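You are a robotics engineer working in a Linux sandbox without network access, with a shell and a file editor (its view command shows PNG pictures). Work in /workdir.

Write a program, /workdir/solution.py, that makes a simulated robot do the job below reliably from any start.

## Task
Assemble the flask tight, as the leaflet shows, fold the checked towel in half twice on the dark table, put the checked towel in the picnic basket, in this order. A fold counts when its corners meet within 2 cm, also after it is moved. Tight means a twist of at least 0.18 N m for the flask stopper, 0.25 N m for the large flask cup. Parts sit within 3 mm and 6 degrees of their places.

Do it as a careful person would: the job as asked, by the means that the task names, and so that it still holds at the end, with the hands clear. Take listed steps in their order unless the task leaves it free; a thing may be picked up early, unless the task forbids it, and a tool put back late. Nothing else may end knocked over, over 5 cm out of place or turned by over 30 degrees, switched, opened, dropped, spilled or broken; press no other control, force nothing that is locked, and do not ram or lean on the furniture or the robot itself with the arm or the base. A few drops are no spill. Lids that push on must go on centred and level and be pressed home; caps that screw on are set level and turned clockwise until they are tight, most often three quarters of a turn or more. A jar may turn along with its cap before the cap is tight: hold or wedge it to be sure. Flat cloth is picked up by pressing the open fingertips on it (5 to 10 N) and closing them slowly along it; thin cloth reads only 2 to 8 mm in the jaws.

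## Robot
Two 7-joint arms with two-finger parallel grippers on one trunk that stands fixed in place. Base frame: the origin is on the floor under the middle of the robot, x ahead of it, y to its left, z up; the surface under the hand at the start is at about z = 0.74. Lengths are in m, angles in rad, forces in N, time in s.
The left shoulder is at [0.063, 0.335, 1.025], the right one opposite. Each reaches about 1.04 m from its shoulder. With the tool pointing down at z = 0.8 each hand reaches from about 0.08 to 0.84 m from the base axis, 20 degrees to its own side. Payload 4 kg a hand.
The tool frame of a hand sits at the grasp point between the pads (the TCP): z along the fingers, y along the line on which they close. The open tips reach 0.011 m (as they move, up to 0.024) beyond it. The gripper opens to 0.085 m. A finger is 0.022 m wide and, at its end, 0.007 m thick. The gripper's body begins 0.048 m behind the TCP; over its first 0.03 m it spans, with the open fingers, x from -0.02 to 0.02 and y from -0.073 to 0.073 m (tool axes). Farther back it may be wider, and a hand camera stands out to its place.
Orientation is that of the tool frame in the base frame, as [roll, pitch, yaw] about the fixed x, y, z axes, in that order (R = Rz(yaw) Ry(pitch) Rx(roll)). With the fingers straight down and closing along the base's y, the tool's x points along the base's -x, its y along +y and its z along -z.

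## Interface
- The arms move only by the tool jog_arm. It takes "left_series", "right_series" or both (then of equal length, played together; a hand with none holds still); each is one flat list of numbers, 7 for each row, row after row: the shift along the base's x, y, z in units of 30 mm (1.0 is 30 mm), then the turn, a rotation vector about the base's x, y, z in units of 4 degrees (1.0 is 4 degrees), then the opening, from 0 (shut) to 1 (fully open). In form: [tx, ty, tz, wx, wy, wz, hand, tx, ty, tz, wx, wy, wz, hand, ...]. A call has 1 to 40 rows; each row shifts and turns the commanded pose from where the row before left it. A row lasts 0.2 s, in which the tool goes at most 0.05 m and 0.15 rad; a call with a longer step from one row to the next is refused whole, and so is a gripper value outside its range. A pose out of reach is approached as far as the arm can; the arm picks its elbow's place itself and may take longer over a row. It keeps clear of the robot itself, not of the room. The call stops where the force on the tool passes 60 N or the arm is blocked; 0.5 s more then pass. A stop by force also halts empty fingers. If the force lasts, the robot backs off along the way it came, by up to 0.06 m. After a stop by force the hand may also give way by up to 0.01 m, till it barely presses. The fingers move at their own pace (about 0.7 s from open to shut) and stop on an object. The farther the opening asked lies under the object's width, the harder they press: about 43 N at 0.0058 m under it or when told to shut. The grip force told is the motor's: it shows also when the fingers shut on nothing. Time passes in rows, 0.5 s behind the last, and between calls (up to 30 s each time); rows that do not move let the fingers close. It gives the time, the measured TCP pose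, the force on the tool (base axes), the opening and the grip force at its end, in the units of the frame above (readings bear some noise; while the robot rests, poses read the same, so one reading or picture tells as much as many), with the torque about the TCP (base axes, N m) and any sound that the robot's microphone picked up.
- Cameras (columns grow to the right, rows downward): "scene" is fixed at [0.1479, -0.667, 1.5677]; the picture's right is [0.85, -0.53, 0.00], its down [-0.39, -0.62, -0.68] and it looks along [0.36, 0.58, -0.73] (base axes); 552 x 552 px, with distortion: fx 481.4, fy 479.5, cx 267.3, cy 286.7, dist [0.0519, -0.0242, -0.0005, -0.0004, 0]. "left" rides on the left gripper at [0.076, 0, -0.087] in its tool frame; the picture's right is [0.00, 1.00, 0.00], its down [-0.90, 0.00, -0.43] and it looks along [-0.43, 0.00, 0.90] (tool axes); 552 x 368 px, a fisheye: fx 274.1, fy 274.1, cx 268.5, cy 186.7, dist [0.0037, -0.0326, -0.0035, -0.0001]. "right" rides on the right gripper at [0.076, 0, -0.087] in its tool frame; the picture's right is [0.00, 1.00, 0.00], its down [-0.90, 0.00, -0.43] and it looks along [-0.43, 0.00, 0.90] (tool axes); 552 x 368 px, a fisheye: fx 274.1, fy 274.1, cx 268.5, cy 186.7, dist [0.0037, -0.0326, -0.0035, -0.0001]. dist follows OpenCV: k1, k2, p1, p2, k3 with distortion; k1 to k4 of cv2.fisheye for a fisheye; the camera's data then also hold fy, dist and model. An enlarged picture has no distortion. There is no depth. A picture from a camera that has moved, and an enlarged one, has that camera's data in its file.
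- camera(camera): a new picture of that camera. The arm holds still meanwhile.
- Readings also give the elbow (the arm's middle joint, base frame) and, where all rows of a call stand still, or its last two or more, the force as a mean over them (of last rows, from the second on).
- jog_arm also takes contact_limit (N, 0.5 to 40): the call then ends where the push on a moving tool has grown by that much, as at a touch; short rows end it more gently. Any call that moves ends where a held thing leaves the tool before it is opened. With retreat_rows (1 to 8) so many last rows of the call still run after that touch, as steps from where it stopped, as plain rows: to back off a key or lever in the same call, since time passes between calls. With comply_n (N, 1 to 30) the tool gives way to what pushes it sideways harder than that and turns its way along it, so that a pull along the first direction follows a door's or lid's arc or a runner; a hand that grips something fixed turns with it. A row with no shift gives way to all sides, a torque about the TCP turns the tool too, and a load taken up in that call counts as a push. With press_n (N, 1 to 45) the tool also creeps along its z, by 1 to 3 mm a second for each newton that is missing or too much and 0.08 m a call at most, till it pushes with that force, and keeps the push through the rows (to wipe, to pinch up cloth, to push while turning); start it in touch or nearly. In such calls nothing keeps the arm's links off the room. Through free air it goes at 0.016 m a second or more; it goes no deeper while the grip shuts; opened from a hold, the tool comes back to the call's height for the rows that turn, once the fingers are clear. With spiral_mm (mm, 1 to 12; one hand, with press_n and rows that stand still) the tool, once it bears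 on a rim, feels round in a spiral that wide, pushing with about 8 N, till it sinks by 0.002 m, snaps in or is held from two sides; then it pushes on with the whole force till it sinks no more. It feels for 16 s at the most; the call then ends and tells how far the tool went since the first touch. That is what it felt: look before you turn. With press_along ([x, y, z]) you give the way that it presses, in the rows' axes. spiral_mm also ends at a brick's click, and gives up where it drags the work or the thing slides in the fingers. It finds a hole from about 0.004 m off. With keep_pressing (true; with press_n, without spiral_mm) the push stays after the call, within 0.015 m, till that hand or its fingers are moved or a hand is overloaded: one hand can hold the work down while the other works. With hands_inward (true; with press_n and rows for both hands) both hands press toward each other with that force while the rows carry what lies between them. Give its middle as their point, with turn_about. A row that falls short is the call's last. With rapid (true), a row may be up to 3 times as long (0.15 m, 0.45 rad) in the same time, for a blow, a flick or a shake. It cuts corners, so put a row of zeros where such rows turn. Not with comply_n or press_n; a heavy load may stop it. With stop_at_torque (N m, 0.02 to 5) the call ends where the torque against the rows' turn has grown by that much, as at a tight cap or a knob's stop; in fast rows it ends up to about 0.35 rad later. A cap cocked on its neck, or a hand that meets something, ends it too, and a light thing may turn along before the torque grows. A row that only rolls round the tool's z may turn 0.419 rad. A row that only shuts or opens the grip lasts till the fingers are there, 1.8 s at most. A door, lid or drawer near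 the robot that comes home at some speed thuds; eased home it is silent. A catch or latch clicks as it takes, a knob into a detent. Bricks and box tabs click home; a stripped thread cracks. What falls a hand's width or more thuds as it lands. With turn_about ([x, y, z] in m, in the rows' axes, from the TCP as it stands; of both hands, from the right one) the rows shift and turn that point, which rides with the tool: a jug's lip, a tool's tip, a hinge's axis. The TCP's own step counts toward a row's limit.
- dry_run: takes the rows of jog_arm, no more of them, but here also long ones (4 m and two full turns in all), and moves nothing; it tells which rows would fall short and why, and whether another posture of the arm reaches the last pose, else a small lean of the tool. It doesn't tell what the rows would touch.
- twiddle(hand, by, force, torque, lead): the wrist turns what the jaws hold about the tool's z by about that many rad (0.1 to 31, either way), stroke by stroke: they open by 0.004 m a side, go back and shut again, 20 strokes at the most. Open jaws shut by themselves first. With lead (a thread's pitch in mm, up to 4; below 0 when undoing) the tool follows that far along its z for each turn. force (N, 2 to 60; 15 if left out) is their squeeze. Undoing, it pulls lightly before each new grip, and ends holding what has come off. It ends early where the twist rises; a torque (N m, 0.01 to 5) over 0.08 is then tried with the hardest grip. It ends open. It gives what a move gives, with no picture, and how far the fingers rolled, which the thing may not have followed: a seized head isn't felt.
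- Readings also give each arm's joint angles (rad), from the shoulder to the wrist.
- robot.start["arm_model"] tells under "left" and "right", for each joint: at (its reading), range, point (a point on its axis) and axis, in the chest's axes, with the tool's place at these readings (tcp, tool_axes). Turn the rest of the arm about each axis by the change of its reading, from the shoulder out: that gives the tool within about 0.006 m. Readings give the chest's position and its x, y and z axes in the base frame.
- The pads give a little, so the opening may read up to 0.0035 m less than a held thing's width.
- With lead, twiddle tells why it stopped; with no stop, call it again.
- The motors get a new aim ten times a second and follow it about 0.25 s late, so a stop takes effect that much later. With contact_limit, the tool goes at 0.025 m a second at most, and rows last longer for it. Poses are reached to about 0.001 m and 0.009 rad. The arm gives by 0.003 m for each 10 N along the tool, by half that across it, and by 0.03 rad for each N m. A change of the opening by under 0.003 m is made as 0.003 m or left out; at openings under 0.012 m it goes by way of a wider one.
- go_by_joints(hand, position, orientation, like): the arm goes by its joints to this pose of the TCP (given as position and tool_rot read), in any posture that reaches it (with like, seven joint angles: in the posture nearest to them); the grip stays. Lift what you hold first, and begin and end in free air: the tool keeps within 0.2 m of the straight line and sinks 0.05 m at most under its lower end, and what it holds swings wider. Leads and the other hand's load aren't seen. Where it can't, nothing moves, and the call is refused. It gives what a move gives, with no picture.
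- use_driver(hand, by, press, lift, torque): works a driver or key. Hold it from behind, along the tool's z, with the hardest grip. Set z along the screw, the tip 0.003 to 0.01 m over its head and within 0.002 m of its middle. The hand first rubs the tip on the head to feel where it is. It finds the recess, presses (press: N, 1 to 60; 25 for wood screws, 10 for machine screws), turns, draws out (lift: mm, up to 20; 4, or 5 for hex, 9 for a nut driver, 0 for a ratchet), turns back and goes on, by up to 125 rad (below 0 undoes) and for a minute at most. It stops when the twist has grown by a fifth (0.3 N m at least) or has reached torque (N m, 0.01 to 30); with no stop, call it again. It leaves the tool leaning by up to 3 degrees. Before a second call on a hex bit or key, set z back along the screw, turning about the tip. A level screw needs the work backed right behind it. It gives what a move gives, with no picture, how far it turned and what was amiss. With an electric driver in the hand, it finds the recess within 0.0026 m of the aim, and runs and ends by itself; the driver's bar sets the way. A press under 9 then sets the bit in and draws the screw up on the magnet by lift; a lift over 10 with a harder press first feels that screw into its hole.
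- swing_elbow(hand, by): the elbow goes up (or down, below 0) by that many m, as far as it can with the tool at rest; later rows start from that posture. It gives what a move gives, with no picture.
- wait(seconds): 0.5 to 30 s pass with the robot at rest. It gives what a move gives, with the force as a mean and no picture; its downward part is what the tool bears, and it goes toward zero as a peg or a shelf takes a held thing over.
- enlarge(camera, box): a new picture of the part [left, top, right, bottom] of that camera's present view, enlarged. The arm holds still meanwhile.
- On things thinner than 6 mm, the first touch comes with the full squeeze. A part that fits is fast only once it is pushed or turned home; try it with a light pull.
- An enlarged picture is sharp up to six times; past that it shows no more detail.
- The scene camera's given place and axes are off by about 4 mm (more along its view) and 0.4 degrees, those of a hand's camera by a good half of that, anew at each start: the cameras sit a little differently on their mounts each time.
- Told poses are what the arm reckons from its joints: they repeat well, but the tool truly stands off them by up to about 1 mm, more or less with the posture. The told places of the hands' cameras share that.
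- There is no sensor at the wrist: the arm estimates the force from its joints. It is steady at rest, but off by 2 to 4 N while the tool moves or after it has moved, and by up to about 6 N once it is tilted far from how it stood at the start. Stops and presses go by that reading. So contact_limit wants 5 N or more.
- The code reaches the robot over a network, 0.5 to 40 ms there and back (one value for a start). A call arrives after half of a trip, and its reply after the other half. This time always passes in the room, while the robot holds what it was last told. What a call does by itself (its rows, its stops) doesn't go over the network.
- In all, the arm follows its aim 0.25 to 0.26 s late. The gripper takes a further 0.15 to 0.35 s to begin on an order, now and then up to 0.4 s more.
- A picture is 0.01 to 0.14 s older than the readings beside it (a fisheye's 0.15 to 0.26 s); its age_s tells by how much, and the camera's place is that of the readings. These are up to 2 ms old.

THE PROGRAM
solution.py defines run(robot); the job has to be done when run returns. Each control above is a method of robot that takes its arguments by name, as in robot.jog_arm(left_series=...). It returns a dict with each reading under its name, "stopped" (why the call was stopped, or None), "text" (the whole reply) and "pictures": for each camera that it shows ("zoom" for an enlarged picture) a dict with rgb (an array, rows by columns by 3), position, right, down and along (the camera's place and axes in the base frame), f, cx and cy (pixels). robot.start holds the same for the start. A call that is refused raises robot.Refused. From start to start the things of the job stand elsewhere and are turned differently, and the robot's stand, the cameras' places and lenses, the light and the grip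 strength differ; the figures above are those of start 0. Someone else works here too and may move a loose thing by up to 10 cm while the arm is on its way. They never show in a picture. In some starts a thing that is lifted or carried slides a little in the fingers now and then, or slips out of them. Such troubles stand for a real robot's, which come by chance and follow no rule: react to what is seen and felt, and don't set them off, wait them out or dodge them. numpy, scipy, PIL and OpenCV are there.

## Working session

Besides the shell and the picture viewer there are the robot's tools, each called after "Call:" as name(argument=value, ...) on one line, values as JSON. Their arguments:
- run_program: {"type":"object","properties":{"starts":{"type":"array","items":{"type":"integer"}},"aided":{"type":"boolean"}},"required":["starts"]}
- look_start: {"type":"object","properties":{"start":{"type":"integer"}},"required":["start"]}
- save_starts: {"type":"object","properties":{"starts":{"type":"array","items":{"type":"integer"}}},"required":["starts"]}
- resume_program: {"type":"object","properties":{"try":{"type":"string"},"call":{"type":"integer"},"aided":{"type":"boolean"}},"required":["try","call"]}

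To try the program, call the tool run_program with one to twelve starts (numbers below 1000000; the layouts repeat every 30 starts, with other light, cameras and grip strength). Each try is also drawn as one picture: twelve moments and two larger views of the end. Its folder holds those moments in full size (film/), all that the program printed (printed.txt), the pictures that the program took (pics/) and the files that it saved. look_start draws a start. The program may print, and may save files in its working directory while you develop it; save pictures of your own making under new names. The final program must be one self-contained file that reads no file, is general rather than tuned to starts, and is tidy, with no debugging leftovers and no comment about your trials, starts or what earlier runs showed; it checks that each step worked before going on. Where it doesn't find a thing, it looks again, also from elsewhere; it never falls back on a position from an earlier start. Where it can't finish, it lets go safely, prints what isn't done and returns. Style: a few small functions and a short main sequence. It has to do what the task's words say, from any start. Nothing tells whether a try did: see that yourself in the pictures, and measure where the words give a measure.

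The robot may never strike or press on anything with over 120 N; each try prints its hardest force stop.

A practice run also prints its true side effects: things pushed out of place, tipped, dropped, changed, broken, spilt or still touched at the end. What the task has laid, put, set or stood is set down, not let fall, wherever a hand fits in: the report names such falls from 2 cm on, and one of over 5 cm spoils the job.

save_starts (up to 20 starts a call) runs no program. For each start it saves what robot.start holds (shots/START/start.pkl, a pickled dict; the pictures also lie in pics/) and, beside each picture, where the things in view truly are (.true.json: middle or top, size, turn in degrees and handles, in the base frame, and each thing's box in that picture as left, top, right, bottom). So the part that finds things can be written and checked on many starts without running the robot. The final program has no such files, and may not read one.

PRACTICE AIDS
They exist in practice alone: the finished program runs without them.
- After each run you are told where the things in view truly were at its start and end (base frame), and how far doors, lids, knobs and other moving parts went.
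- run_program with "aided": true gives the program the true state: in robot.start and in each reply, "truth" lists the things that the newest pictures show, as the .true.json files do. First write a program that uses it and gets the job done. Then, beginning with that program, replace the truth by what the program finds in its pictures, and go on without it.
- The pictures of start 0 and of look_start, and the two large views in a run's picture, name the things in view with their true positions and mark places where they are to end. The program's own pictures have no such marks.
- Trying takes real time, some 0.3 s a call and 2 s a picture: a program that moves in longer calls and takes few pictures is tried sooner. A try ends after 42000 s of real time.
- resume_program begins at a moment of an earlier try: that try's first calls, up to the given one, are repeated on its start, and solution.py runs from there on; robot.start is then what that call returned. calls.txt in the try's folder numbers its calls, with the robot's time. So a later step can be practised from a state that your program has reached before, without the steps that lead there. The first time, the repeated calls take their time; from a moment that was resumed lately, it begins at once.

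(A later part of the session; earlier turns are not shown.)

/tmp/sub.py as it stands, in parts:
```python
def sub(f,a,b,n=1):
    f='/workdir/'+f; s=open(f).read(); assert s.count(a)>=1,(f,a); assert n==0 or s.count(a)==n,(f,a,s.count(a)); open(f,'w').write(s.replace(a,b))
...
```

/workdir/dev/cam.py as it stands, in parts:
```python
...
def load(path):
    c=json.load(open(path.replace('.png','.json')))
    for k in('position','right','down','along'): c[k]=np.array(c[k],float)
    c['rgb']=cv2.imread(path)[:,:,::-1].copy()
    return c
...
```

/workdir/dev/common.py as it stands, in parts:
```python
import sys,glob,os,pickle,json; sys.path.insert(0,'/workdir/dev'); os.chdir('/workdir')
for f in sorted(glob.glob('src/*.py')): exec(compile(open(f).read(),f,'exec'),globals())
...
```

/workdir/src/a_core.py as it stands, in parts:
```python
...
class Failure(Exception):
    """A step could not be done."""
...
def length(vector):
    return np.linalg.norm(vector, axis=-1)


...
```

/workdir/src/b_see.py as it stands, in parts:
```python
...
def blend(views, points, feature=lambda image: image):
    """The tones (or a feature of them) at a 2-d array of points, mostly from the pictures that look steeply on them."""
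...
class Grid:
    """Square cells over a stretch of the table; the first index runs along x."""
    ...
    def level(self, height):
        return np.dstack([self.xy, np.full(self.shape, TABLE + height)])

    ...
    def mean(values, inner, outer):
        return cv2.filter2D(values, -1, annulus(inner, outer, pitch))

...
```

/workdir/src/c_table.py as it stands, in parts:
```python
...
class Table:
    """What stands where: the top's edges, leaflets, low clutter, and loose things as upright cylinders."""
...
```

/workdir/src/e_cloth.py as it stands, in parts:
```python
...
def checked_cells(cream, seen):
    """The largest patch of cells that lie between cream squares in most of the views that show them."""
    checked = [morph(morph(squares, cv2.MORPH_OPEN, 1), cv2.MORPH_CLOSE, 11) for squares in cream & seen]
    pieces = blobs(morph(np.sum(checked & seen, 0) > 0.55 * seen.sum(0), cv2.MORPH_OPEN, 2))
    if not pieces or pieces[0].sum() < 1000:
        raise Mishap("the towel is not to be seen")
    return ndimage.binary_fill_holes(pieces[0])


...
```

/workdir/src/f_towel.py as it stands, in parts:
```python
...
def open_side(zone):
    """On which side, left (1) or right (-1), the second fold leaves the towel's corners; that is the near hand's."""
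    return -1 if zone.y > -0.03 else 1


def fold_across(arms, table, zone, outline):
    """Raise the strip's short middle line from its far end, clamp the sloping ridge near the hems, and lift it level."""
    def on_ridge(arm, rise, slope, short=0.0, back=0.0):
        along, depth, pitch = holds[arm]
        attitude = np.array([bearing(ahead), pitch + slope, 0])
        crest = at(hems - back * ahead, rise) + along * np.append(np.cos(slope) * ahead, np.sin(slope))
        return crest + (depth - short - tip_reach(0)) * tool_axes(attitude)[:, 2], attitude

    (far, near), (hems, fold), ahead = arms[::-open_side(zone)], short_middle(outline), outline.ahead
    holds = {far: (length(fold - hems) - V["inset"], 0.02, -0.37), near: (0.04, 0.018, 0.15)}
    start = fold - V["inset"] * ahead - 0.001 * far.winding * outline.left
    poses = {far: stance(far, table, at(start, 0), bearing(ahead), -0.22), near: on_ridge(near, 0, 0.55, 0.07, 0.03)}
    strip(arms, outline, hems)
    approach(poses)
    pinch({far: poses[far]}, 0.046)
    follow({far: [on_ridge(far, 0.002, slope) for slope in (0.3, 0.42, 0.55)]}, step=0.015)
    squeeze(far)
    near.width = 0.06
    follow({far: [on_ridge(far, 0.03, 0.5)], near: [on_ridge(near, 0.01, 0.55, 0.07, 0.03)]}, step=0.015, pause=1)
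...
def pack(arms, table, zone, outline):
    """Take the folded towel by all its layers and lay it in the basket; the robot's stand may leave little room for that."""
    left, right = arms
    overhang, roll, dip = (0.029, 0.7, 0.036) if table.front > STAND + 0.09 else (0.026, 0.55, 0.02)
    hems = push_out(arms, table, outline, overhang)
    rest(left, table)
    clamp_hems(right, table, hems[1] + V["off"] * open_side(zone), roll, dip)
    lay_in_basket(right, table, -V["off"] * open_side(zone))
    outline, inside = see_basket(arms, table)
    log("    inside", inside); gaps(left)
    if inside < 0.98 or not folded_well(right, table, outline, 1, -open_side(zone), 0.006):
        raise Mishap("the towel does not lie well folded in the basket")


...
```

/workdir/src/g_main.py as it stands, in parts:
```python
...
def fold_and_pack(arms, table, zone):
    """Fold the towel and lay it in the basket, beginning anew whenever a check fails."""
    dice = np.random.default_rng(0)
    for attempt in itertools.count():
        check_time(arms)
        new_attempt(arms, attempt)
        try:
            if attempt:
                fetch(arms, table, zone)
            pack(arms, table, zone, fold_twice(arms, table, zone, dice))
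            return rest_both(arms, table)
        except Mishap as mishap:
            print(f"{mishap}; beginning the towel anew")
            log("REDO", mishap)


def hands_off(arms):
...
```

```bash
cd /workdir; python3 /tmp/z3.py 088 | cut -c1-220
```

```text
153.0 k1 n6 241s flat[1,1,11,13] | S[2,1,1,1] 4 9 aim -3.6 | [5,1,4,2] xy 8 G 9 est 15(l11,h12) cl4.4 | [11,6,8,7] xy 5 G 5 est 17(l16,h11) >> done
153.1 k0 n7 276s flat[1,1,15,11] | S[8,2,6,1] 4 3 aim -2.7 | [11,1,10,3] xy 6 G 11 est 18(l14,h14) cl4.4 | [18,7,18,11] xy 7 G 11 est 18(l16,h13) >> done
153.2 k1 n6 255s flat[11,1,1,4] | S[13,2,7,1] 10 7 aim -3.3 | [19,3,11,3] xy 40 G 43 est 47(l43,h32) >> second fold don't meet
153.3 k0 n6 190s flat[9,1,3,11] | S[10,7,5,4] 9 6 aim -3.1 | [15,1,8,3] xy 20 G 23 est 18(l17,h12) cl4.4 | [22,6,13,6] xy 19 G 24 est 18(l14,h15) >> done
153.4 k1 n10 463s flat[1,1,8,1] | S[2,2,1,2] 2 8 aim -2.0 >>  not follow both hands
153.5 k0
154.0 k0 n8 369s flat[8,4,17,15] | S[10,6,1,1] 9 8 aim 0.6 | [11,1,1,2] xy 32 G 32 est 32(l32,h11) >> second fold don't meet
154.1 k1 n4 159s flat[13,8,18,15] | S[16,11,1,4] 15 11 aim -0.8 | [22,1,9,6] xy 6 G 21 est 16(l11,h13) cl4.8 | [29,6,17,10] xy 10 G 25 est 15(l11,h12) >> done
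154.2 k0 n11 542s flat[2,13,12,16] | S[6,17,1,1] 7 16 aim -1.4 | [11,1,4,4] xy 10 G 11 est 17(l14,h13) cl5.3 | [16,6,10,9] xy 13 G 14 est 21(l20,h13) >> done
154.3 k1 n9 351s flat[1,10,14,12] | S[2,15,1,1] 1 15 aim -1.1 | [7,1,3,4] xy 13 G 14 est 20(l16,h15) cl4.4 | [15,6,11,10] xy 7 G 9 est 16(l12,h13)
158.0 k0 n8 318s flat[1,11,15,16] | S[2,13,1,1] 3 14 aim -0.2 | [4,1,3,2] xy 7 G 7 est 17(l17,h6) cl4.0 | [7,6,8,8] xy 13 G 13 est 18(l18,h4) >> done
158.1 k1 n10 568s flat[9,14,17,16] | S[11,16,1,1] 10 17 aim -0.8 | [13,1,4,2] xy 7 G 13 est 16(l15,h10) cl5.9 | [19,6,10,8] xy 6 G 13 est 15(l12,h11) >> done
158.2 k0 n5 221s flat[13,11,17,15] | S[17,13,1,1] 16 14 aim 0.5 | [20,1,3,3] xy 7 G 19 est 20(l14,h17) cl4.7 | [27,6,10,9] xy 7 G 21 est 8(l8,h3)
163.0 k0 n6 247s flat[7,10,9,10] | S[9,16,2,1] 7 16 aim -0.9 | [19,1,9,8] xy 11 G 21 est 15(l13,h11) cl4.5 | [25,6,15,12] xy 6 G 19 est 17(l11,h15) >> done
163.1 k1 n7 318s flat[9,7,1,10] | S[12,9,1,1] 11 9 aim -2.8 | [17,1,7,3] xy 35 G 37 est 26(l26,h1) >> second fold don't meet
163.2 k0 n11 455s flat[10,19,24,3] | S[26,24,20,1] 8 25 aim -6.3 | [27,1,23,10] xy 11 G 26 est 13(l9,h11) cl4.0 | [23,6,22,11] xy 8 G 17 est 13(l8,h11) >> done
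163.3 k1
164.0 k1 n13 606s flat[14,8,9,22] | S[17,16,1,11] 16 9 aim -2.8 | [22,5,9,1] xy 10 G 21 est 27(l15,h24) >> second fold don't meet
164.1 k0 n14 613s flat[1,1,3,2] | S[3,14,1,10] 3 19 aim -0.8 | [19,6,17,2] xy 19 G 21 est 24(l14,h21) >> second fold don't meet
164.2 k1 n11 486s flat[10,12,24,12] | S[15,14,1,1] 16 13 aim -5.3 | [23,1,8,9] xy 35 G 36 >> second fold don't meet
164.3 k0 n7 234s flat[1,4,24,12] | S[8,8,1,1] 7 11 aim -2.3 | [10,1,4,5] xy 11 G 12 est 21(l13,h18) cl5.3 | [17,6,10,10] xy 6 G 11 est 18(l9,h17)
166.0 k0 n6 420s flat[13,1,17,1] | S[15,5,1,3] 15 4 aim -1.2 | [15,1,3,2] xy 5 G 14 est 17(l13,h14) cl4.8 | [26,6,8,7] xy 7 G 20 est 15(l15,h4) >> done
166.1 k1 >> was stopped on its way
166.2 k0 n11 550s flat[25,1,13,11] | S[28,5,1,1] 29 4 aim -2.1 | [25,3,1,10] xy 49 G 52 >> second fold don't meet
166.3 k1 n8 313s flat[6,1,1,1] | S[19,5,14,8] 13 9 aim -4.0 | [14,5,19,1] xy 18 G 22 est 37(l24,h32) >> second fold don't meet
166.4 k0
169.0 k1 n9 433s flat[9,1,15,13] | S[12,2,1,4] 12 9 aim 1.1 | [15,6,6,5] xy 12 G 15 est 16(l9,h14) cl4.8 | [26,11,13,13] xy 5 G 15 est 18(l9,h17) >> done
169.1 k0 n10 530s flat[8,-6,4,2] | S[11,2,1,2] 10 12 aim -1.2 | [26,8,5,8] xy 14 G 23 est 26(l11,h25) >> second fold don't meet
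169.2 k1 n23 1048s flat[9,1,29,7] | S[11,3,1,1] 10 11 aim 0.9 | [18,7,8,12] xy 10 G 13 est 13(l13,h8) cl4.4 | [23,13,15,17] xy 10 G 10 est 20(l11,h18)
171.0 k0 n4 163s flat[1,1,11,14] | S[3,2,1,1] 8 3 aim -2.0 | [2,6,3,5] xy 9 G 9 est 16(l16,h6) cl5.1 | [11,13,9,10] xy 15 G 15 est 17(l17,h6) >> done
171.1 k1 n22 774s flat[1,2,11,24] | S[9,2,5,1] 5 4 aim -2.8 | [1,7,1,5] xy 17 G 18 est 21(l21,h7) >> second fold don't meet
171.2 k0 n14 816s flat[10,4,19,26] | S[16,8,5,1] 12 7 aim -4.2 | [1,15,1,4] xy 7 G 14 est 16(l12,h13) cl4.4 | [7,22,7,12] xy 14 G 17 est 18(l14,h14)
174.0 k0 n13 787s flat[1,3,10,18] | S[8,4,6,1] 17 4 aim -6.8 >>  not follow both hands
174.1 k1 n15 734s flat[1,4,3,9] | S[8,9,5,1] 3 10 aim -4.1 | [9,9,9,3] xy 65 G 65 >> second fold don't meet
174.2 k0 n10 515s flat[12,18,4,1] | S[20,20,12,6] 12 16 aim -4.1 | [23,1,15,2] xy 13 G 24 est 23(l12,h21) >> second fold don't meet
174.3 k1
177.0 k1 n10 426s flat[1,1,13,11] | S[6,16,1,15] 5 14 aim 1.5 | [16,7,9,1] xy 20 G 21 est 20(l10,h18) cl4.5 | [24,8,15,6] xy 12 G 20 est 20(l13,h17) >> done
177.1 k0 n7 277s flat[9,11,15,31] | S[13,15,1,11] 13 4 aim -1.7 | [18,1,7,1] xy 18 G 25 est 24(l24,h8) >> second fold don't meet
177.2 k1 n25 1301s flat[1,7,1,1] | S[4,13,2,8] 11 13 aim -0.7 | [10,4,4,4] xy 49 G 49 >> second fold don't meet
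179.0 k0 >> wel would not lie flat
179.1 k1
```

```bash
cd /workdir; python3 /tmp/c4.py; grep -n "def lens_over" -A6 src/*.py; grep -n "^LEANS" src/*.py
```

```text
src/d_flask.py:9:def lens_over(point, attitude, distance=0.187):
src/d_flask.py-10-    """Where the TCP stands when the hand camera is straight above this point."""
src/d_flask.py-11-    return point + distance * UP - tool_axes(attitude) @ LENS
src/d_flask.py-12-
src/d_flask.py-13-
src/d_flask.py-14-def measure(arm, thing):
src/d_flask.py-15-    """The thing, placed exactly by its top face as seen from above; None if it doesn't stand upright about there."""
src/d_flask.py:6:LEANS = (0, 0.2, 0.35, 0.5, 0.65)           # pitches that take a hand beyond its upright reach
```

View /tmp/m.png

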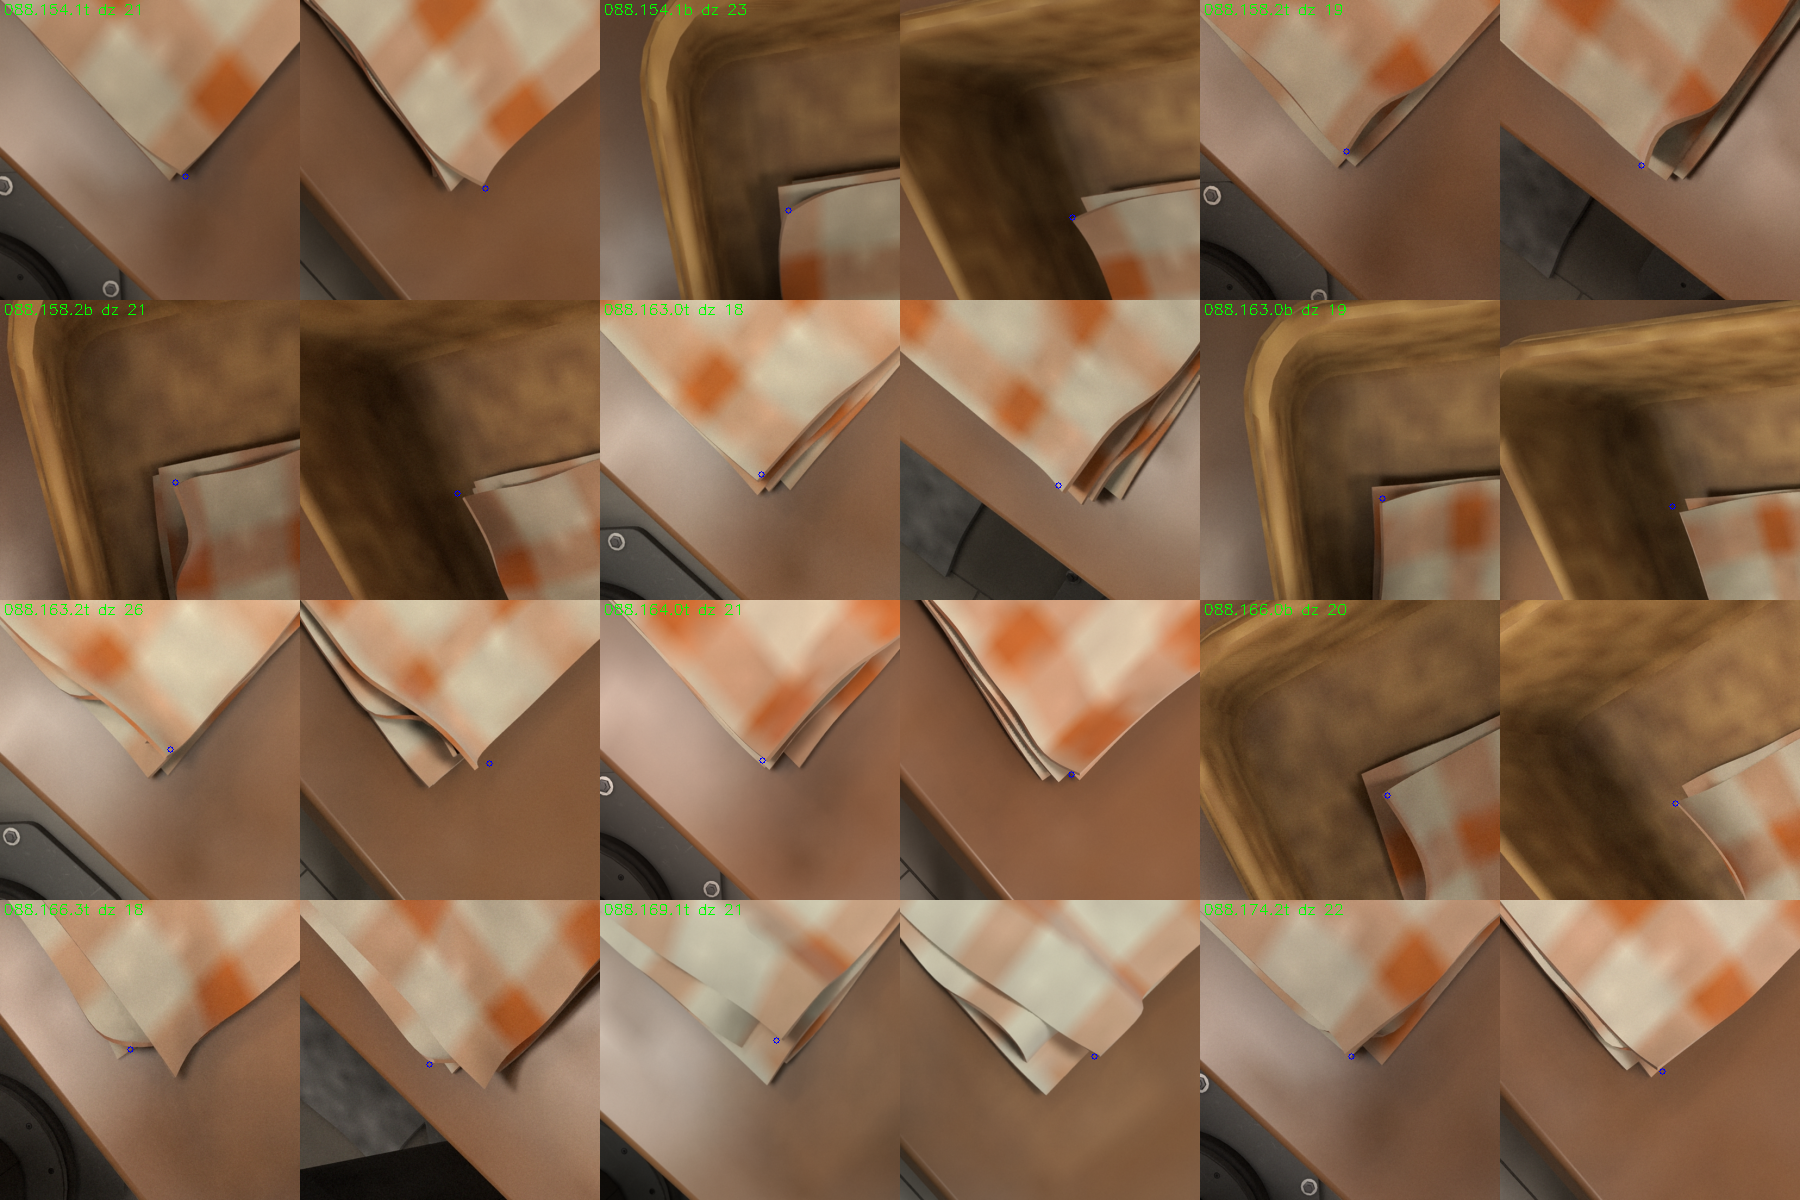

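```bash
cd /workdir; cp -r src /tmp/src_088; cat dev/sub.py; cat > /tmp/e1.py <<'EOF'
import sys; sys.path.insert(0,'/workdir/dev')
from sub import sub, between
F='src/f_towel.py'; E='src/e_cloth.py'; G='src/g_main.py'
sub(F,'length(fold - hems) - V["inset"]','length(fold - hems) - 0.012')
sub(F,'fold - V["inset"] * ahead','fold - 0.012 * ahead')
sub(F,'hems[1] + V["off"] * open_side(zone)','hems[1] + 0.03 * open_side(zone)')
sub(F,'-V["off"] * open_side(zone)','-0.03 * open_side(zone)')
sub(E,'pieces[0].sum() < 1000','pieces[0].sum() < 3000')
sub(G,'for attempt in itertools.count():','for attempt in range(20):')
sub(G,'''            log("REDO", mishap)
''','''            log("REDO", mishap)
    raise Failure("no try at the towel worked")
''')
EOF
python3 /tmp/e1.py; grep -n itertools src/*.py; ls runs/088_start179 | head -50; grep -n "MISHAP\|REDO\|SIGHT" runs/088_start179/log.txt | cut -c1-200 | head -30
```

```text
def sub(f,a,b,n=1):
    f='/workdir/'+f; s=open(f).read(); assert s.count(a)>=1,(f,a); assert n==0 or s.count(a)==n,(f,a,s.count(a)); open(f,'w').write(s.replace(a,b))
def between(f,a,b,new):
    f='/workdir/'+f; s=open(f).read(); i=s.index(a); j=s.index(b,i+1) if b else len(s); open(f,'w').write(s[:i]+new+s[j:])
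src/a_core.py:2:import itertools
calls.txt
film
film.png
log.txt
pics
printed.txt
sight0.pkl
sight0.png
sight1.pkl
sight1.png
sight10.pkl
sight10.png
sight11.pkl
sight11.png
sight12.pkl
sight12.png
sight13.pkl
sight13.png
sight14.pkl
sight14.png
sight15.pkl
sight15.png
sight16.pkl
sight16.png
sight17.pkl
sight17.png
sight18.pkl
sight18.png
sight19.pkl
sight19.png
sight2.pkl
sight2.png
sight20.pkl
sight20.png
sight21.pkl
sight21.png
sight22.pkl
sight22.png
sight23.pkl
sight23.png
sight24.pkl
sight24.png
sight25.pkl
sight25.png
sight26.pkl
sight26.png
sight27.pkl
sight27.png
sight28.pkl
sight28.png
99:SIGHT 0 size [201. 256.] area 0.280 miss [24, 46, 30, 26] t 667.2 real 1072 [[410,-282,1],[461,-457,1],[375,-369,75],[358,-236,1]] open 0.26 
103:SIGHT 1 size [364. 295.] area 0.509 miss [37, 2, 18, 8] t 712.2 real 1240 [[262,-179,1],[509,-409,1],[358,-186,9],[463,-80,12]] open 0.51 
108:SIGHT 2 size [263. 359.] area 0.564 miss [3, 28, 2, 4] t 747.4 real 1336 [[507,-38,3],[484,-371,1],[391,-213,1],[297,-27,1]] open 0.56 
115:MISHAP the fingers did not get the towel
116:SIGHT 3 size [257. 357.] area 0.536 miss [12, 18, -2, 4] t 803.7 real 1515 [[495,-41,3],[479,-367,1],[378,-215,1],[304,-47,1]] open 0.54 
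122:SIGHT 4 size [314. 311.] area 0.621 miss [11, 20, 21, 5] t 857.8 real 1669 [[506,-282,15],[229,-235,-49],[310,-105,8],[493,19,1]] open 0.62 
130:SIGHT 5 size [326. 282.] area 0.634 miss [17, 3, 0, 17] t 930.9 real 1843 [[530,-7,16],[210,-67,-86],[218,-255,-123],[513,-257,21]] open 0.66 
138:MISHAP the fingers did not get the towel
140:SIGHT 6 size [320.  20.] area 0.048 miss [5, -20, -1, -20] t 1001.0 real 2025 [[184,-74,-683],[154,-102,-677],[226,-332,-739],[277,-235,-737]] open 0.2 
146:MISHAP the fingers did not get the towel
149:SIGHT 7 size [318.  20.] area 0.047 miss [5, -20, 1, -20] t 1067.0 real 2178 [[184,-74,-683],[154,-102,-677],[226,-332,-739],[277,-235,-737]] open 0.2 
155:MISHAP the fingers did not get the towel
158:SIGHT 8 size [322.  20.] area 0.047 miss [5, -20, -1, -20] t 1133.0 real 2329 [[184,-74,-683],[154,-102,-677],[226,-332,-739],[277,-235,-737]] open 0.2 
164:MISHAP the fingers did not get the towel
167:SIGHT 9 size [320.  20.] area 0.047 miss [5, -20, -1, -20] t 1199.2 real 2477 [[184,-74,-683],[154,-102,-677],[226,-332,-739],[277,-235,-737]] open 0.2 
173:MISHAP the fingers did not get the towel
176:SIGHT 10 size [322.  20.] area 0.048 miss [5, -20, -1, -20] t 1263.5 real 2618 [[184,-74,-683],[154,-102,-677],[226,-332,-739],[277,-235,-737]] open 0.2 
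182:MISHAP the fingers did not get the towel
185:SIGHT 11 size [318.  20.] area 0.047 miss [3, -20, -1, -20] t 1327.8 real 2765 [[184,-74,-683],[154,-102,-677],[226,-332,-739],[277,-235,-737]] open 0.2 
192:MISHAP the fingers did not get the towel
194:SIGHT 12 size [322.  20.] area 0.048 miss [3, -20, 1, -20] t 1388.9 real 2898 [[184,-74,-683],[154,-102,-677],[226,-332,-739],[277,-235,-737]] open 0.2 
200:MISHAP the fingers did not get the towel
203:SIGHT 13 size [318.  20.] area 0.047 miss [5, -20, -1, -20] t 1454.4 real 3047 [[184,-74,-683],[154,-102,-677],[226,-332,-739],[277,-235,-737]] open 0.2 
209:MISHAP the fingers did not get the towel
212:SIGHT 14 size [322.  20.] area 0.048 miss [0, -20, -1, -20] t 1518.6 real 3194 [[184,-74,-683],[154,-102,-677],[226,-332,-739],[277,-235,-737]] open 0.2 
218:MISHAP the fingers did not get the towel
220:SIGHT 15 size [324.  18.] area 0.047 miss [2, -18, 1, -20] t 1581.1 real 3335 [[184,-74,-683],[154,-102,-677],[226,-332,-739],[277,-235,-737]] open 0.2 
226:MISHAP the fingers did not get the towel
229:SIGHT 16 size [318.  22.] area 0.049 miss [5, -22, 1, -21] t 1645.7 real 3486 [[184,-74,-683],[154,-102,-677],[226,-332,-739],[277,-235,-737]] open 0.2 
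236:MISHAP the fingers did not get the towel
```

```bash
cd /workdir; cat > /tmp/fe.py <<'EOF'
import sys,glob,pickle,numpy as np
sys.path.insert(0,'/workdir'); import solution as S
from scipy import ndimage
from multiprocessing import Pool
S.log=lambda *a:None
def one(f):
    views=pickle.load(open(f,'rb')); lay=int(f.split('start')[1].split('/')[0])%30
    if not isinstance(views,list) or not isinstance(views[0],dict): return None
    out=[]
    def fe(views,about,ys):
        grid=S.Grid((about-0.03,np.percentile(ys,20)),(about+0.03,np.percentile(ys,80)),0.002); b=S.blend(views,grid.level(0))
        out.append(about)
        for mix in ([1,3,0],[0,1,0],[0,1,-1],[0.15,1,0]):
            w=np.median(b@mix,1); out.append(grid.xy[np.argmax(np.gradient(ndimage.gaussian_filter1d(w,1))),0,0])
        raise StopIteration
    S.front_edge=fe
    try: S.Table(views)
    except StopIteration: pass
    return lay,f[5:-4],np.round(1000*(np.array(out)-(S.LAYOUTS[lay]['table'][0]-0.26))).astype(int)
fs=sorted(glob.glob('runs/08*/survey*.pkl')+glob.glob('runs/07*/survey*.pkl'))
print(len(fs))
with Pool(6) as p: R=[r for r in p.map(one,fs) if r]
A=np.array([r[2] for r in R]); print(A.mean(0),A.std(0),A.min(0),A.max(0))
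for r in sorted(R,key=lambda r:r[0]):
    if np.abs(r[2][1:]).max()>3: print(*r)
EOF
time python3 /tmp/fe.py; nproc
```

```text
90
[0.1111 0.3556 0.0889 0.0667 0.6222] [1.663  4.0478 1.7929 1.7814 1.8713] [ -5 -15  -4  -4  -4] [5 5 6 6 5]
4 088_start154/survey2 [0 4 2 0 2]
5 083_start125/survey [ 0 -2 -4 -4 -4]
12 075_start72/survey [0 4 2 2 2]
17 075_start77/survey [0 4 4 4 4]
17 075_start77/survey2 [0 4 4 4 4]
17 078_start77/survey [0 4 4 4 4]
17 078_start77/survey2 [5 5 3 3 5]
24 088_start174/survey [5 5 3 3 5]
24 088_start174/survey2 [5 5 3 3 3]
29 075_start89/survey [ -5 -15  -3  -1  -3]
29 078_start89/survey [ -5 -15  -3  -1  -3]
29 083_start149/survey [  0 -14   2   2   0]
29 083_start149/survey2 [ -5 -15  -1  -1  -3]
29 088_start179/survey [  0 -10   6   6   4]
29 088_start179/survey2 [  0 -12   4   4   2]
2
real	0m13.612s
user	0m23.423s
sys	0m2.154s
```

```bash
cd /workdir; sed -n 122,139p runs/088_start179/log.txt | cut -c1-200; cat dev/mock.py
```

```text
SIGHT 4 size [314. 311.] area 0.621 miss [11, 20, 21, 5] t 857.8 real 1669 [[506,-282,15],[229,-235,-49],[310,-105,8],[493,19,1]] open 0.62 
    widths [0.26  0.3   0.308] depths [0.298 0.284 0.211]
   !! 880.5 ['stopped in row 3 (right hand): the held thing left the tool; the commanded pose is now the measured one']
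    lifted 50 l 2.3/39 r 0.0/30
    lifted 55 r 1.6/39
    taut 0.257 l 2.3/39 r 1.6/38
elbow reset left [ 0.667  0.468 -0.333  1.189  0.148  1.511 -0.969]
elbow reset right [ 0.813  0.042  1.047  1.752 -0.033  1.37   0.244]
SIGHT 5 size [326. 282.] area 0.634 miss [17, 3, 0, 17] t 930.9 real 1843 [[530,-7,16],[210,-67,-86],[218,-255,-123],[513,-257,21]] open 0.66 
    widths [0.275 0.271 0.274] depths [0.298 0.31  0.32 ]
   !! 942.7 ['stopped in row 12 (right hand): the held thing left the tool; the commanded pose is now the measured one']
    lifted 50 l 0.0/31 r 0.0/29
    lifted 55 l 1.6/39 r 0.0/31
   !! 978.7 ['stopped in row 3 (right hand): the held thing left the tool; the commanded pose is now the measured one']
    lifted 62 r 0.0/29
    lifted 70 r 0.0/31
MISHAP the fingers did not get the towel
elbow reset right [-0.576  0.063 -0.429  1.721  0.028  1.365  0.143]
# kinematic mock: runs folds and pack on every layout and reports rows that my arm model cannot reach
import sys,numpy as np,types
sys.path.insert(0,'/workdir'); import solution as S
from scipy.spatial.transform import Rotation
for n in ('log','show','st','rel','peek','peek_scene','gaps','mark','keep','record','flat','strip','keep_corner','keep_top'): setattr(S,n,lambda *a,**k:None)
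S.V.update(kind=1,k=0); S.log=lambda *a,**k:PROB.append(a) if 'no stroke' in str(a[0]) else None
PROB=[]
class M(S.Arm):
    def __init__(s,side,pair):
        s.side=side; s.winding=-1 if side=='left' else 1; s.shoulder=np.array([0.06,-0.33*s.winding,1.025]); s.width=S.JAWS; s.load=None; s.pair=pair; pair.append(s)
        s.aim,s.attitude=S.rest_pose(s); s.attitude=np.array(s.attitude,float)
    position=property(lambda s:s.aim); axes=property(lambda s:S.tool_axes(s.attitude)); opening=property(lambda s:max(s.width,0.0041))
    def read(s,n): return {'finger_force':30,'joint angles':np.zeros(7)}[n]
    def resync(s): pass
    clock=0; lens_error=np.ones(3)
    def close_up(s,*a): return None
    def picture(s): return None
    def call(s,*a,**k): return {}
def play(paths,**o):
    import traceback; where='>'.join(f.name+':'+f.line[:70]*(f.name=='fold_across') for f in traceback.extract_stack()[2:-1] if f.name not in('follow','go','carry','<module>','lift'))
    n=max(map(len,paths.values())); worst={}
    for k in range(n):
        for a,p in paths.items():
            a.aim,a.attitude=p[min(k,len(p)-1)]
            span=S.length(a.aim-0.31*S.tool_axes(a.attitude)[:,2]-a.shoulder); j=a.posture(a.aim,a.attitude)
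            if j is None: worst[a.side+' reach']=max(worst.get(a.side+' reach',0),round(max(0.245-span,span-0.735),3)); worst[a.side+' span']=round(span,2)
            elif not a.reaches(a.aim,a.attitude,0): worst[a.side+' joint']=np.round(j[5:],1).tolist()
        if all(a.posture(a.aim,a.attitude) is not None for a in a.pair):
            g=S.arms_gap({b:(b.aim,b.attitude) for b in a.pair})
            if g<0.09: worst['gap']=min(worst.get('gap',9),round(g,3))
    if worst: PROB.append((where,worst))
    return True
S.play=play
class Rect(S.Outline):
    def __init__(s,centre,size,table,zone,angle=0):
        s.centre,s.ahead,s.left,s.size=centre,S.heading(angle),S.heading(angle+np.pi/2),np.array(size); s.area=s.size.prod(); s.folded=size[1]<0.2
        s.grid=g=S.Grid(centre-0.3,centre+0.3,0.002); s.mask=np.all(np.abs((g.xy-centre)@np.array([s.ahead,s.left]).T)<np.array(size)/2,-1)
        s.depth=(S.ndimage.distance_transform_edt(s.mask)-S.ndimage.distance_transform_edt(~s.mask))*0.002
        x=g.xy[...,0]; s.handy=(x>zone.near+0.03)&(x<zone.far-0.04)&(table.grid.lookup(table.to_clutter,g.xy)>0.035)
    def middle_line(s,g,a): return g
class Corner:
    def __init__(s,arm,table,o,end,side,shifts=(0,)):
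        s.tip=o.corner(end,side)[0]; s.inward=np.array([-end*o.ahead,-side*o.left]); s.miss=0.0062
        try: S.look_closely(arm,table,s.tip,s.inward.sum(0),shifts)
        except S.Mishap: PROB.append(('no look',arm.side,end,side,s.tip.round(2)))
    def height(s): return 0
S.Corner=Corner; S.sample=lambda v,p:np.ones(p.shape,np.float32)
S.crimp=lambda arm,table,o,c:S.crimp_as(0,arm,table,c)
S.drift=lambda b,a,w,xy,most:np.array([-most,0]); S.wood_colour=lambda v:0; S.find_basket=lambda v:None
def one(s,dy=0):
    t,z=S.true_table(s); z=z._replace(y=z.y+dy); pair=[]; arms=M('left',pair),M('right',pair); PROB.clear()
    try:
        S.look_down(arms,z); o=Rect(np.array([z.far-0.035-0.14,z.y]),(0.305,0.43),t,z)
        p=S.hem_poses(arms,t,o,o.corner(-1,1)[0],o.corner(-1,-1)[0])
        if p is None: PROB.append(('near hem',None))
        else:
            S.approach(p); S.follow({a:[q] for a,q in p.items()}); S.pinch(p); c=S.Carrier(arms,t); c.span=0.4; c.carry([(c.middle,0.2,S.ABREAST),(np.array([t.front+0.13,z.y]),0.38,S.ABREAST)]); c.lay(z.y,S.SHORT,z.far-0.035); S.release(arms); S.look_down(arms,z)
        for side in (1,-1):
            if S.end_poses(arms,t,o,side) is None: PROB.append(('end %d'%side,None))
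        S.corners_clean(arms,t,o,1,1); S.dress_corners(arms,t,o); S.look_down(arms,z); S.corners_clean(arms,t,o,-1,1)
        S.fold_lengthwise(arms,t,z,S.long_middle(o)); m=np.mean([S.tips_of(a)[:2] for a in arms],0); S.look_down(arms,z)
        S.fold_across(arms,t,z,Rect(m-[0.066,0],(0.1565,0.43),t,z)); m=np.mean([S.tips_of(a)[:2] for a in arms],0); S.look_down(arms,z)
        o=Rect(m-[0.095,0],(0.217,0.1565),t,z); S.rest(arms[0],t); S.corner_gap(arms[1],t,o,-1,S.open_side(z),0)
        (x,y),ang=t.basket; zb=S.Zone(x-0.16,x+0.185,y); ob=Rect(t.basket[0]+[0.005,0],(0.217,0.1565),t,zb,ang)
        S.see_basket=lambda arms,t:(S.rest(arms[0],t),S.look_down(arms[1:],zb),(ob,1))[2]
        S.pack(arms,t,z,o); S.fetch(arms,t,z); S.rest_both(arms,t)
    except S.Failure as f:
        import traceback; PROB.append(('FAIL',str(f),[x.name for x in traceback.extract_tb(f.__traceback__)][1:]))
    if PROB: print(s,'front %.2f far %.2f y %.2f'%(t.front,z.far,z.y),*PROB,sep='\n     ' if len(PROB)>1 else ' ')
S.pack=S._pack
for a in sys.argv[1:] or range(30): one(*[f(v) for f,v in zip((int,float),str(a).split(':'))])
```

```bash
cd /workdir; sed -n 1,302p src/d_flask.py
```

```text
# ---------------------------------------------------------------- finding and carrying parts

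Load = namedtuple("Load", "part hang")      # hang: the TCP's height above the part's foot
LEANS = (0, 0.2, 0.35, 0.5, 0.65)           # pitches that take a hand beyond its upright reach


def lens_over(point, attitude, distance=0.187):
    """Where the TCP stands when the hand camera is straight above this point."""
    return point + distance * UP - tool_axes(attitude) @ LENS


def measure(arm, thing):
    """The thing, placed exactly by its top face as seen from above; None if it doesn't stand upright about there."""
    part, top = thing.part, at(thing.xy, thing.part.height)
    picture = arm.close_up(top, part.rim + 0.016)
    centre, contrast = fit_rims(picture, top, rims_of(part), 0.009)
    face = sample(picture, (centre + max((part.hole + part.rim) / 2, part.rim - 0.003) * SPOKES)[None])
    unlike = np.percentile(stray(tones(face, arm.wood), part), 80)
    plain = np.arange(max(part.hole + 0.0014, 0.004), part.rim - 0.0014, 0.0002)
    rings = rim_contrast(picture, centre, plain).max() if len(plain) > 10 else 0
    log("measure", part.name, part.height, (centre - top)[:2], "c", contrast / len(rims_of(part)), "u", unlike, "r", rings, "true", miss(arm, part.name, centre))
    if contrast < part.clear * len(rims_of(part)) or unlike > 0.65 or rings > 0.36 and thing.tilt != 0:
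        return None
    return Thing(centre[:2], part)


def examine(arm, thing):
    """How a thing that was dropped stands or lies, as seen from above; None if it isn't about there."""
    picture = arm.close_up(at(thing.xy, thing.part.radius), extent(thing.part) + 0.03)
    merit, xy, tilt, toward = fit_silhouette(picture, arm.wood, thing.part, thing.xy)
    log("examine", thing.part.name, merit, xy, tilt, toward, V["fits"], tru(arm, thing.part.name))
    fallen = Thing(xy, thing.part, tilt, toward) if merit > 0.27 else None
    return measure(arm, fallen if fallen and tilt == UPSIDE_DOWN else thing) or fallen


def look_around(arm, table, thing, wide):
    """Likely places of a thing, from new pictures near where it was or over a wide stretch of the table."""
    views, name = [], thing.part.name
    for x in (table.front + 0.14, table.back - 0.14) if wide else thing.xy[:1]:
        for sideways in (-0.3, -0.1, 0.1, 0.3) if wide else (-0.09, 0, 0.09):
            target = at((x, thing.xy[1] + sideways), 0)
            attitude = np.array([bearing(target - arm.shoulder) / 2, 0.2, 0])
            travel(arm, table, draw_in(arm, lens_over(target, attitude, 0.44), attitude), attitude, pause=3)
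            views.append(arm.picture())

    def free(xy):
        return table.holds(xy) & (table.apart(xy, [name]) > 0.03) & (length(xy - thing.xy) < (0.6 if wide else 0.2))

    upright = candidates(thing.part, views, free)
    if thing.tilt == 0:
        return upright
    fallen = fallen_candidates(thing.part, views, free)
    return fallen[:1] + upright[:1] + fallen[1:] + upright[1:]


def locate(arm, table, name):
    """Look straight down on a thing and note how it stands; search for it if it isn't there."""
    last = table.things[name]
    for search in (None, "near", "wide", "wide"):
        for xy in look_around(arm, table, last, search == "wide") if search else [last.xy] * (last.tilt == 0):
            table.things[name] = guess = last._replace(xy=xy)
            top = at(xy, last.part.height)
            room, attitude = best_attitude(arm, table, lambda pose: [lens_over(top, pose)], arm.width, LEANS)
            if room > 0:
                travel(arm, table, lens_over(top, attitude), attitude, pause=3)
                thing = measure(arm, guess) if last.tilt == 0 else examine(arm, guess)
                if thing:
                    table.things[name] = thing
                    return thing
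        table.things[name] = last = last._replace(tilt=None) if search == "wide" else last
    raise Failure(f"the {name} is nowhere to be seen")


def grasp_point(thing, attitude):
    """Where the TCP stands to hold a thing by its top."""
    part = thing.part
    tips = at(thing.xy, max(part.height - part.hold, 0.002 + 0.011 * np.sin(attitude[1])))
    return tips - tip_reach(2 * part.waist) * tool_axes(attitude)[:, 2]


def open_width(part):
    return min(2 * part.waist + 0.022, JAWS)


def grasp_attitude(arm, table, thing, pitch=0, **choice):
    """The best attitude with this pitch in which the arm can take or leave a thing, or None."""
    def poses_of(attitude):
        return [grasp_point(thing, attitude) + lift * UP for lift in (0, 0.05)]

    room, attitude = best_attitude(arm, table, poses_of, open_width(thing.part), [pitch], [thing.part.name], **choice)
    return attitude if room > 0.003 else None


def holds(arm):
    return abs(arm.opening - 2 * arm.load.part.waist) < 0.004


def pick(arm, table, thing, attitude):
    """Take hold of a thing that was just located."""
    name, grasp = thing.part.name, grasp_point(thing, attitude)
    arm.width = open_width(thing.part)
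    travel(arm, table, grasp + (thing.part.hold + 0.012) * UP, attitude)
    if not arm.go(grasp + 0.001 * UP, contact_limit=9):
        raise Mishap(f"the fingers met something beside the {name}")
    arm.settle(grasp, attitude)
    arm.grip(0)
    arm.load = Load(thing.part, grasp[2] - TABLE)
    del table.things[name]
    show(arm, "picked " + name)
    if not holds(arm):
        raise Mishap(f"the fingers missed the {name}")


def let_go(arm):
    """Open the fingers and draw them up off the load."""
    part, arm.load = arm.load.part, None
    arm.grip(min(2 * part.waist + 0.016, JAWS))
    arm.go(arm.aim + (part.hold + 0.01) * UP)


def lower(arm, table, xy, attitude):
    """Carry the load to this place and lower it till it touches the table."""
    stand = grasp_point(Thing(xy, arm.load.part), attitude)
    travel(arm, table, stand + 0.025 * UP, attitude)
    arm.go(stand - 0.003 * UP, contact_limit=6)


def put_down(arm, table, spots):
    """Stand the load on the first of these places that the arm can get to."""
    part = arm.load.part
    for xy in spots:
        attitude = grasp_attitude(arm, table, Thing(xy, part), arm.attitude[1])
        if attitude is not None:
            lower(arm, table, xy, attitude)
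            table.things[part.name] = Thing(xy, part)
            return let_go(arm)
    raise Failure(f"there is no room for the {part.name}")


def turning_place(arm, table, name, pitches, heights):
    """A free place, and a yaw with which the hand can swing from the first pitch and height to the second there."""
    stations = [*zip(pitches, heights)] + [(pitch, max(heights) + 0.04) for pitch in np.linspace(*pitches, 4)]
    choices = []
    for xy in table.spots(name, arm.aim[:2], 0.14):
        for yaw in bearing(xy - arm.shoulder[:2]) + np.outer([1.6, 1.9, 1.3, 2.2, 1, 0.6, 0.2], [1, -1]).ravel():
            poses = [(at(xy, height), np.array([yaw, pitch, 0])) for pitch, height in stations]
            if all(arm.reaches(*pose) and arm.posture(*pose)[5] > 0.3 and abs(arm.posture(*pose)[6]) < 2.6 for pose in poses):
                choices.append((hand_room(table, poses, 2 * arm.load.part.waist + 0.02), xy, yaw))
                if choices[-1][0] > 0.005:
                    return xy, yaw
    room, *place = max(choices, key=lambda choice: choice[0], default=[-1])
    if room < -0.012:
        raise Failure(f"there is no room to turn the {name} upright")
    return place


def pad_point(height, pitch, width):
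    """The point between the pads (tool axes) that takes a thing at this height; for a low one, their lower corner."""
    inset = min(0.011, (height - 0.002) / (np.cos(pitch) + abs(np.sin(pitch))))
    return np.array([np.clip(-pitch / 0.3, -1, 1) * (0.011 - inset), 0, tip_reach(width) - inset])


def tip_up(arm, shape, xy, tilt, pitches):
    """Take the part between the fingers anew at the first pitch, lift it, and set it down at the second."""
    width, height = 2 * shape.grip[0], grip_height(shape, tilt)
    first, second = (np.array([arm.attitude[0], pitch, 0]) for pitch in pitches)
    arm.grip(width + 0.008)
    play({arm: [(at(xy, height) - tool_axes(attitude) @ pad_point(height, attitude[1], width), attitude)
                for attitude in np.linspace(arm.attitude, first, 16)[1:]]})
    arm.grip(0)
    show(arm, "regripped")
    rested = at(xy, grip_height(shape, tilt - np.ptp(pitches))) - tool_axes(second) @ pad_point(height, first[1], width)
    above = at(rested, np.hypot(*shape.grip) + 0.035)
    if not holds(arm) or not (arm.go(above, step=0.02) and arm.go(above, second)):
        raise Mishap(f"the {arm.load.part.name} got away")
    arm.go(rested - 0.003 * UP, contact_limit=7)
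    show(arm, "tipped")


def lying_grasp(arm, table, thing):
    """A fallen part as a lump that is taken from above, and the attitude for that (camera toward its top at best) or None."""
    part, height = thing.part, grip_height(SHAPES[thing.part.name], thing.tilt)
    top = part.height if thing.tilt == UPSIDE_DOWN else height + part.radius
    lump = Thing(thing.xy, part._replace(radius=max(part.radius, part.height / 2), waist=SHAPES[part.name].grip[0],
                                         height=top, hold=top - height + 0.011))
    attitudes = (grasp_attitude(arm, table, lump, yaws=thing.toward + np.arange(-2 * np.pi, 5, step))
                 for step in ([0.15] if thing.tilt == UPSIDE_DOWN else [2 * np.pi, np.pi]))
    return lump, next((attitude for attitude in attitudes if attitude is not None), None)


def stand_up(arm, table, thing):
    """Carry a fallen part to a roomy place and turn it upright there, in one or two strokes.
    A flask that is held with its neck away from the camera is only laid there, to be taken the other way round."""
    part, tilt, (lump, attitude) = thing.part, thing.tilt, lying_grasp(arm, table, thing)
    turns = [tilt] if tilt < UPSIDE_DOWN else [2.0] if part is SEAL else [LYING, LYING]
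    forward = tilt == UPSIDE_DOWN or np.cos(attitude[0] - thing.toward) > 0
    pitches = turns[0] * np.array([-0.35, 0.65] if forward else [0.65, -0.35])
    pick(arm, table, lump, attitude)
    xy, yaw = turning_place(arm, table, part.name, pitches, (0.025, max(0.025, part.height / 2)))
    lower(arm, table, xy, np.array([yaw, 0, 0]))
    for done in range(len(turns) if forward or part.name != FLASK.name else 0):
        tip_up(arm, SHAPES[part.name], xy, tilt - sum(turns[:done]), pitches)
    arm.load, table.things[part.name] = None, Thing(xy, part, None)
    arm.grip(open_width(lump.part))
    arm.go(arm.aim - 0.06 * arm.axes[:, 2])
    arm.go(at(arm.aim, max(part.height + 0.05, 0.15)))
    arm.go(attitude=[yaw, 0, 0])


def pick_up_fallen(arms, table, thing):
    """Stand a fallen part up with the nearer arm that can take it; if neither can, move its nearest neighbour away."""
    for arm, other in sorted((arms, arms[::-1]), key=lambda pair: length(thing.xy - pair[0].shoulder[:2])):
        if lying_grasp(arm, table, thing)[1] is not None:
            rest(other, table)
            return stand_up(arm, table, thing)
    standing = {name: length(other.xy - thing.xy) for name, other in table.things.items() if other.tilt == 0}
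    if min(standing.values(), default=1) > 0.14:
        raise Failure(f"the {thing.part.name} lies where no hand can take it")
    name = min(standing, key=standing.get)
    move(arms, table, name, table.spots(name, table.things[name].xy, 0.15))


def find(arm, other, table, name):
    """Locate a thing with this arm, and get it upright if it has fallen over."""
    for _ in range(7):
        rest(other, table)
        if elbow_astray(arm) and not arm.load:
            rest(arm, table)
        thing = locate(arm, table, name)
        if thing.tilt == 0:
            return thing
        if arm.load:
            raise Mishap(f"the {name} has fallen over")
        pick_up_fallen((arm, other), table, thing)
    raise Failure(f"the {name} would not stand")


def move(arms, table, name, spots):
    """Carry a thing to the first of these places that one of the arms can bring it to."""
    arms = sorted(arms, key=lambda arm: length(table.things[name].xy - arm.shoulder[:2]))
    thing = find(*arms, table, name)
    grasps = [(arm, grasp_attitude(arm, table, thing, pitch)) for pitch in LEANS for arm in arms]
    for xy in spots:
        for arm, attitude in grasps:
            if attitude is not None and grasp_attitude(arm, table, Thing(xy, thing.part), attitude[1]) is not None:
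                if arm is not arms[0] and length(find(*arms[::-1], table, name).xy - thing.xy) > 0.008:
                    raise Mishap(f"the {name} was shifted")
                pick(arm, table, table.things[name], attitude)
                return put_down(arm, table, [xy])
    raise Failure(f"neither hand can move the {name}")


def recover(arms, table):
    """After a mishap: stand a held part on the table, or note where one was lost."""
    for arm in arms:
        if arm.load:
            part = arm.load.part
            if holds(arm):
                put_down(arm, table, table.spots(part.name, arm.aim[:2], 0.11))
            else:
                table.things[part.name] = Thing(arm.position[:2], part)
                let_go(arm)
            table.things[part.name] = Thing(table.things[part.name].xy, table.parts[part.name], None)


def persist(arms, table, step, *arguments):
    """Do a step, starting it anew after each mishap."""
    for _ in range(6):
        try:
            recover(arms, table)
            return step(arms, table, *arguments)
        except Mishap as mishap:
            print(f"{mishap}; trying again")
            log("MISHAP", mishap); show(arms[0], "mishap"); show(arms[1], "mishap")
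    raise Failure(f"{step.__name__} kept going wrong")


# ---------------------------------------------------------------- assembling the flask

def workable(arms, table, xy, margin=0.0):
    """Whether the first arm can build on a flask here while the second holds it from the side."""
    builder, holder = (length(xy - arm.shoulder[:2]) for arm in arms)
    return np.min([builder - 0.355, 0.605 - builder, holder - 0.725, 0.975 - holder,
                   table.grid.lookup(table.to_tall, xy) - 0.145, xy[..., 0] - table.front - 0.04], 0) > margin


def work_spots(arms, table):
    spots = table.spots(FLASK.name, table.things[FLASK.name].xy, 0.12)
    return spots[workable(arms, table, spots, 0.007)]


def share_roles(arms, table):
    """(builder, holder): the arm that can take more of the parts builds."""
    def merit(pair):
        within = sum(grasp_attitude(pair[0], table, table.things[part.name]) is not None for part in PARTS)
        return len(work_spots(pair, table)) > 0, within

    return max((arms, arms[::-1]), key=merit)
```

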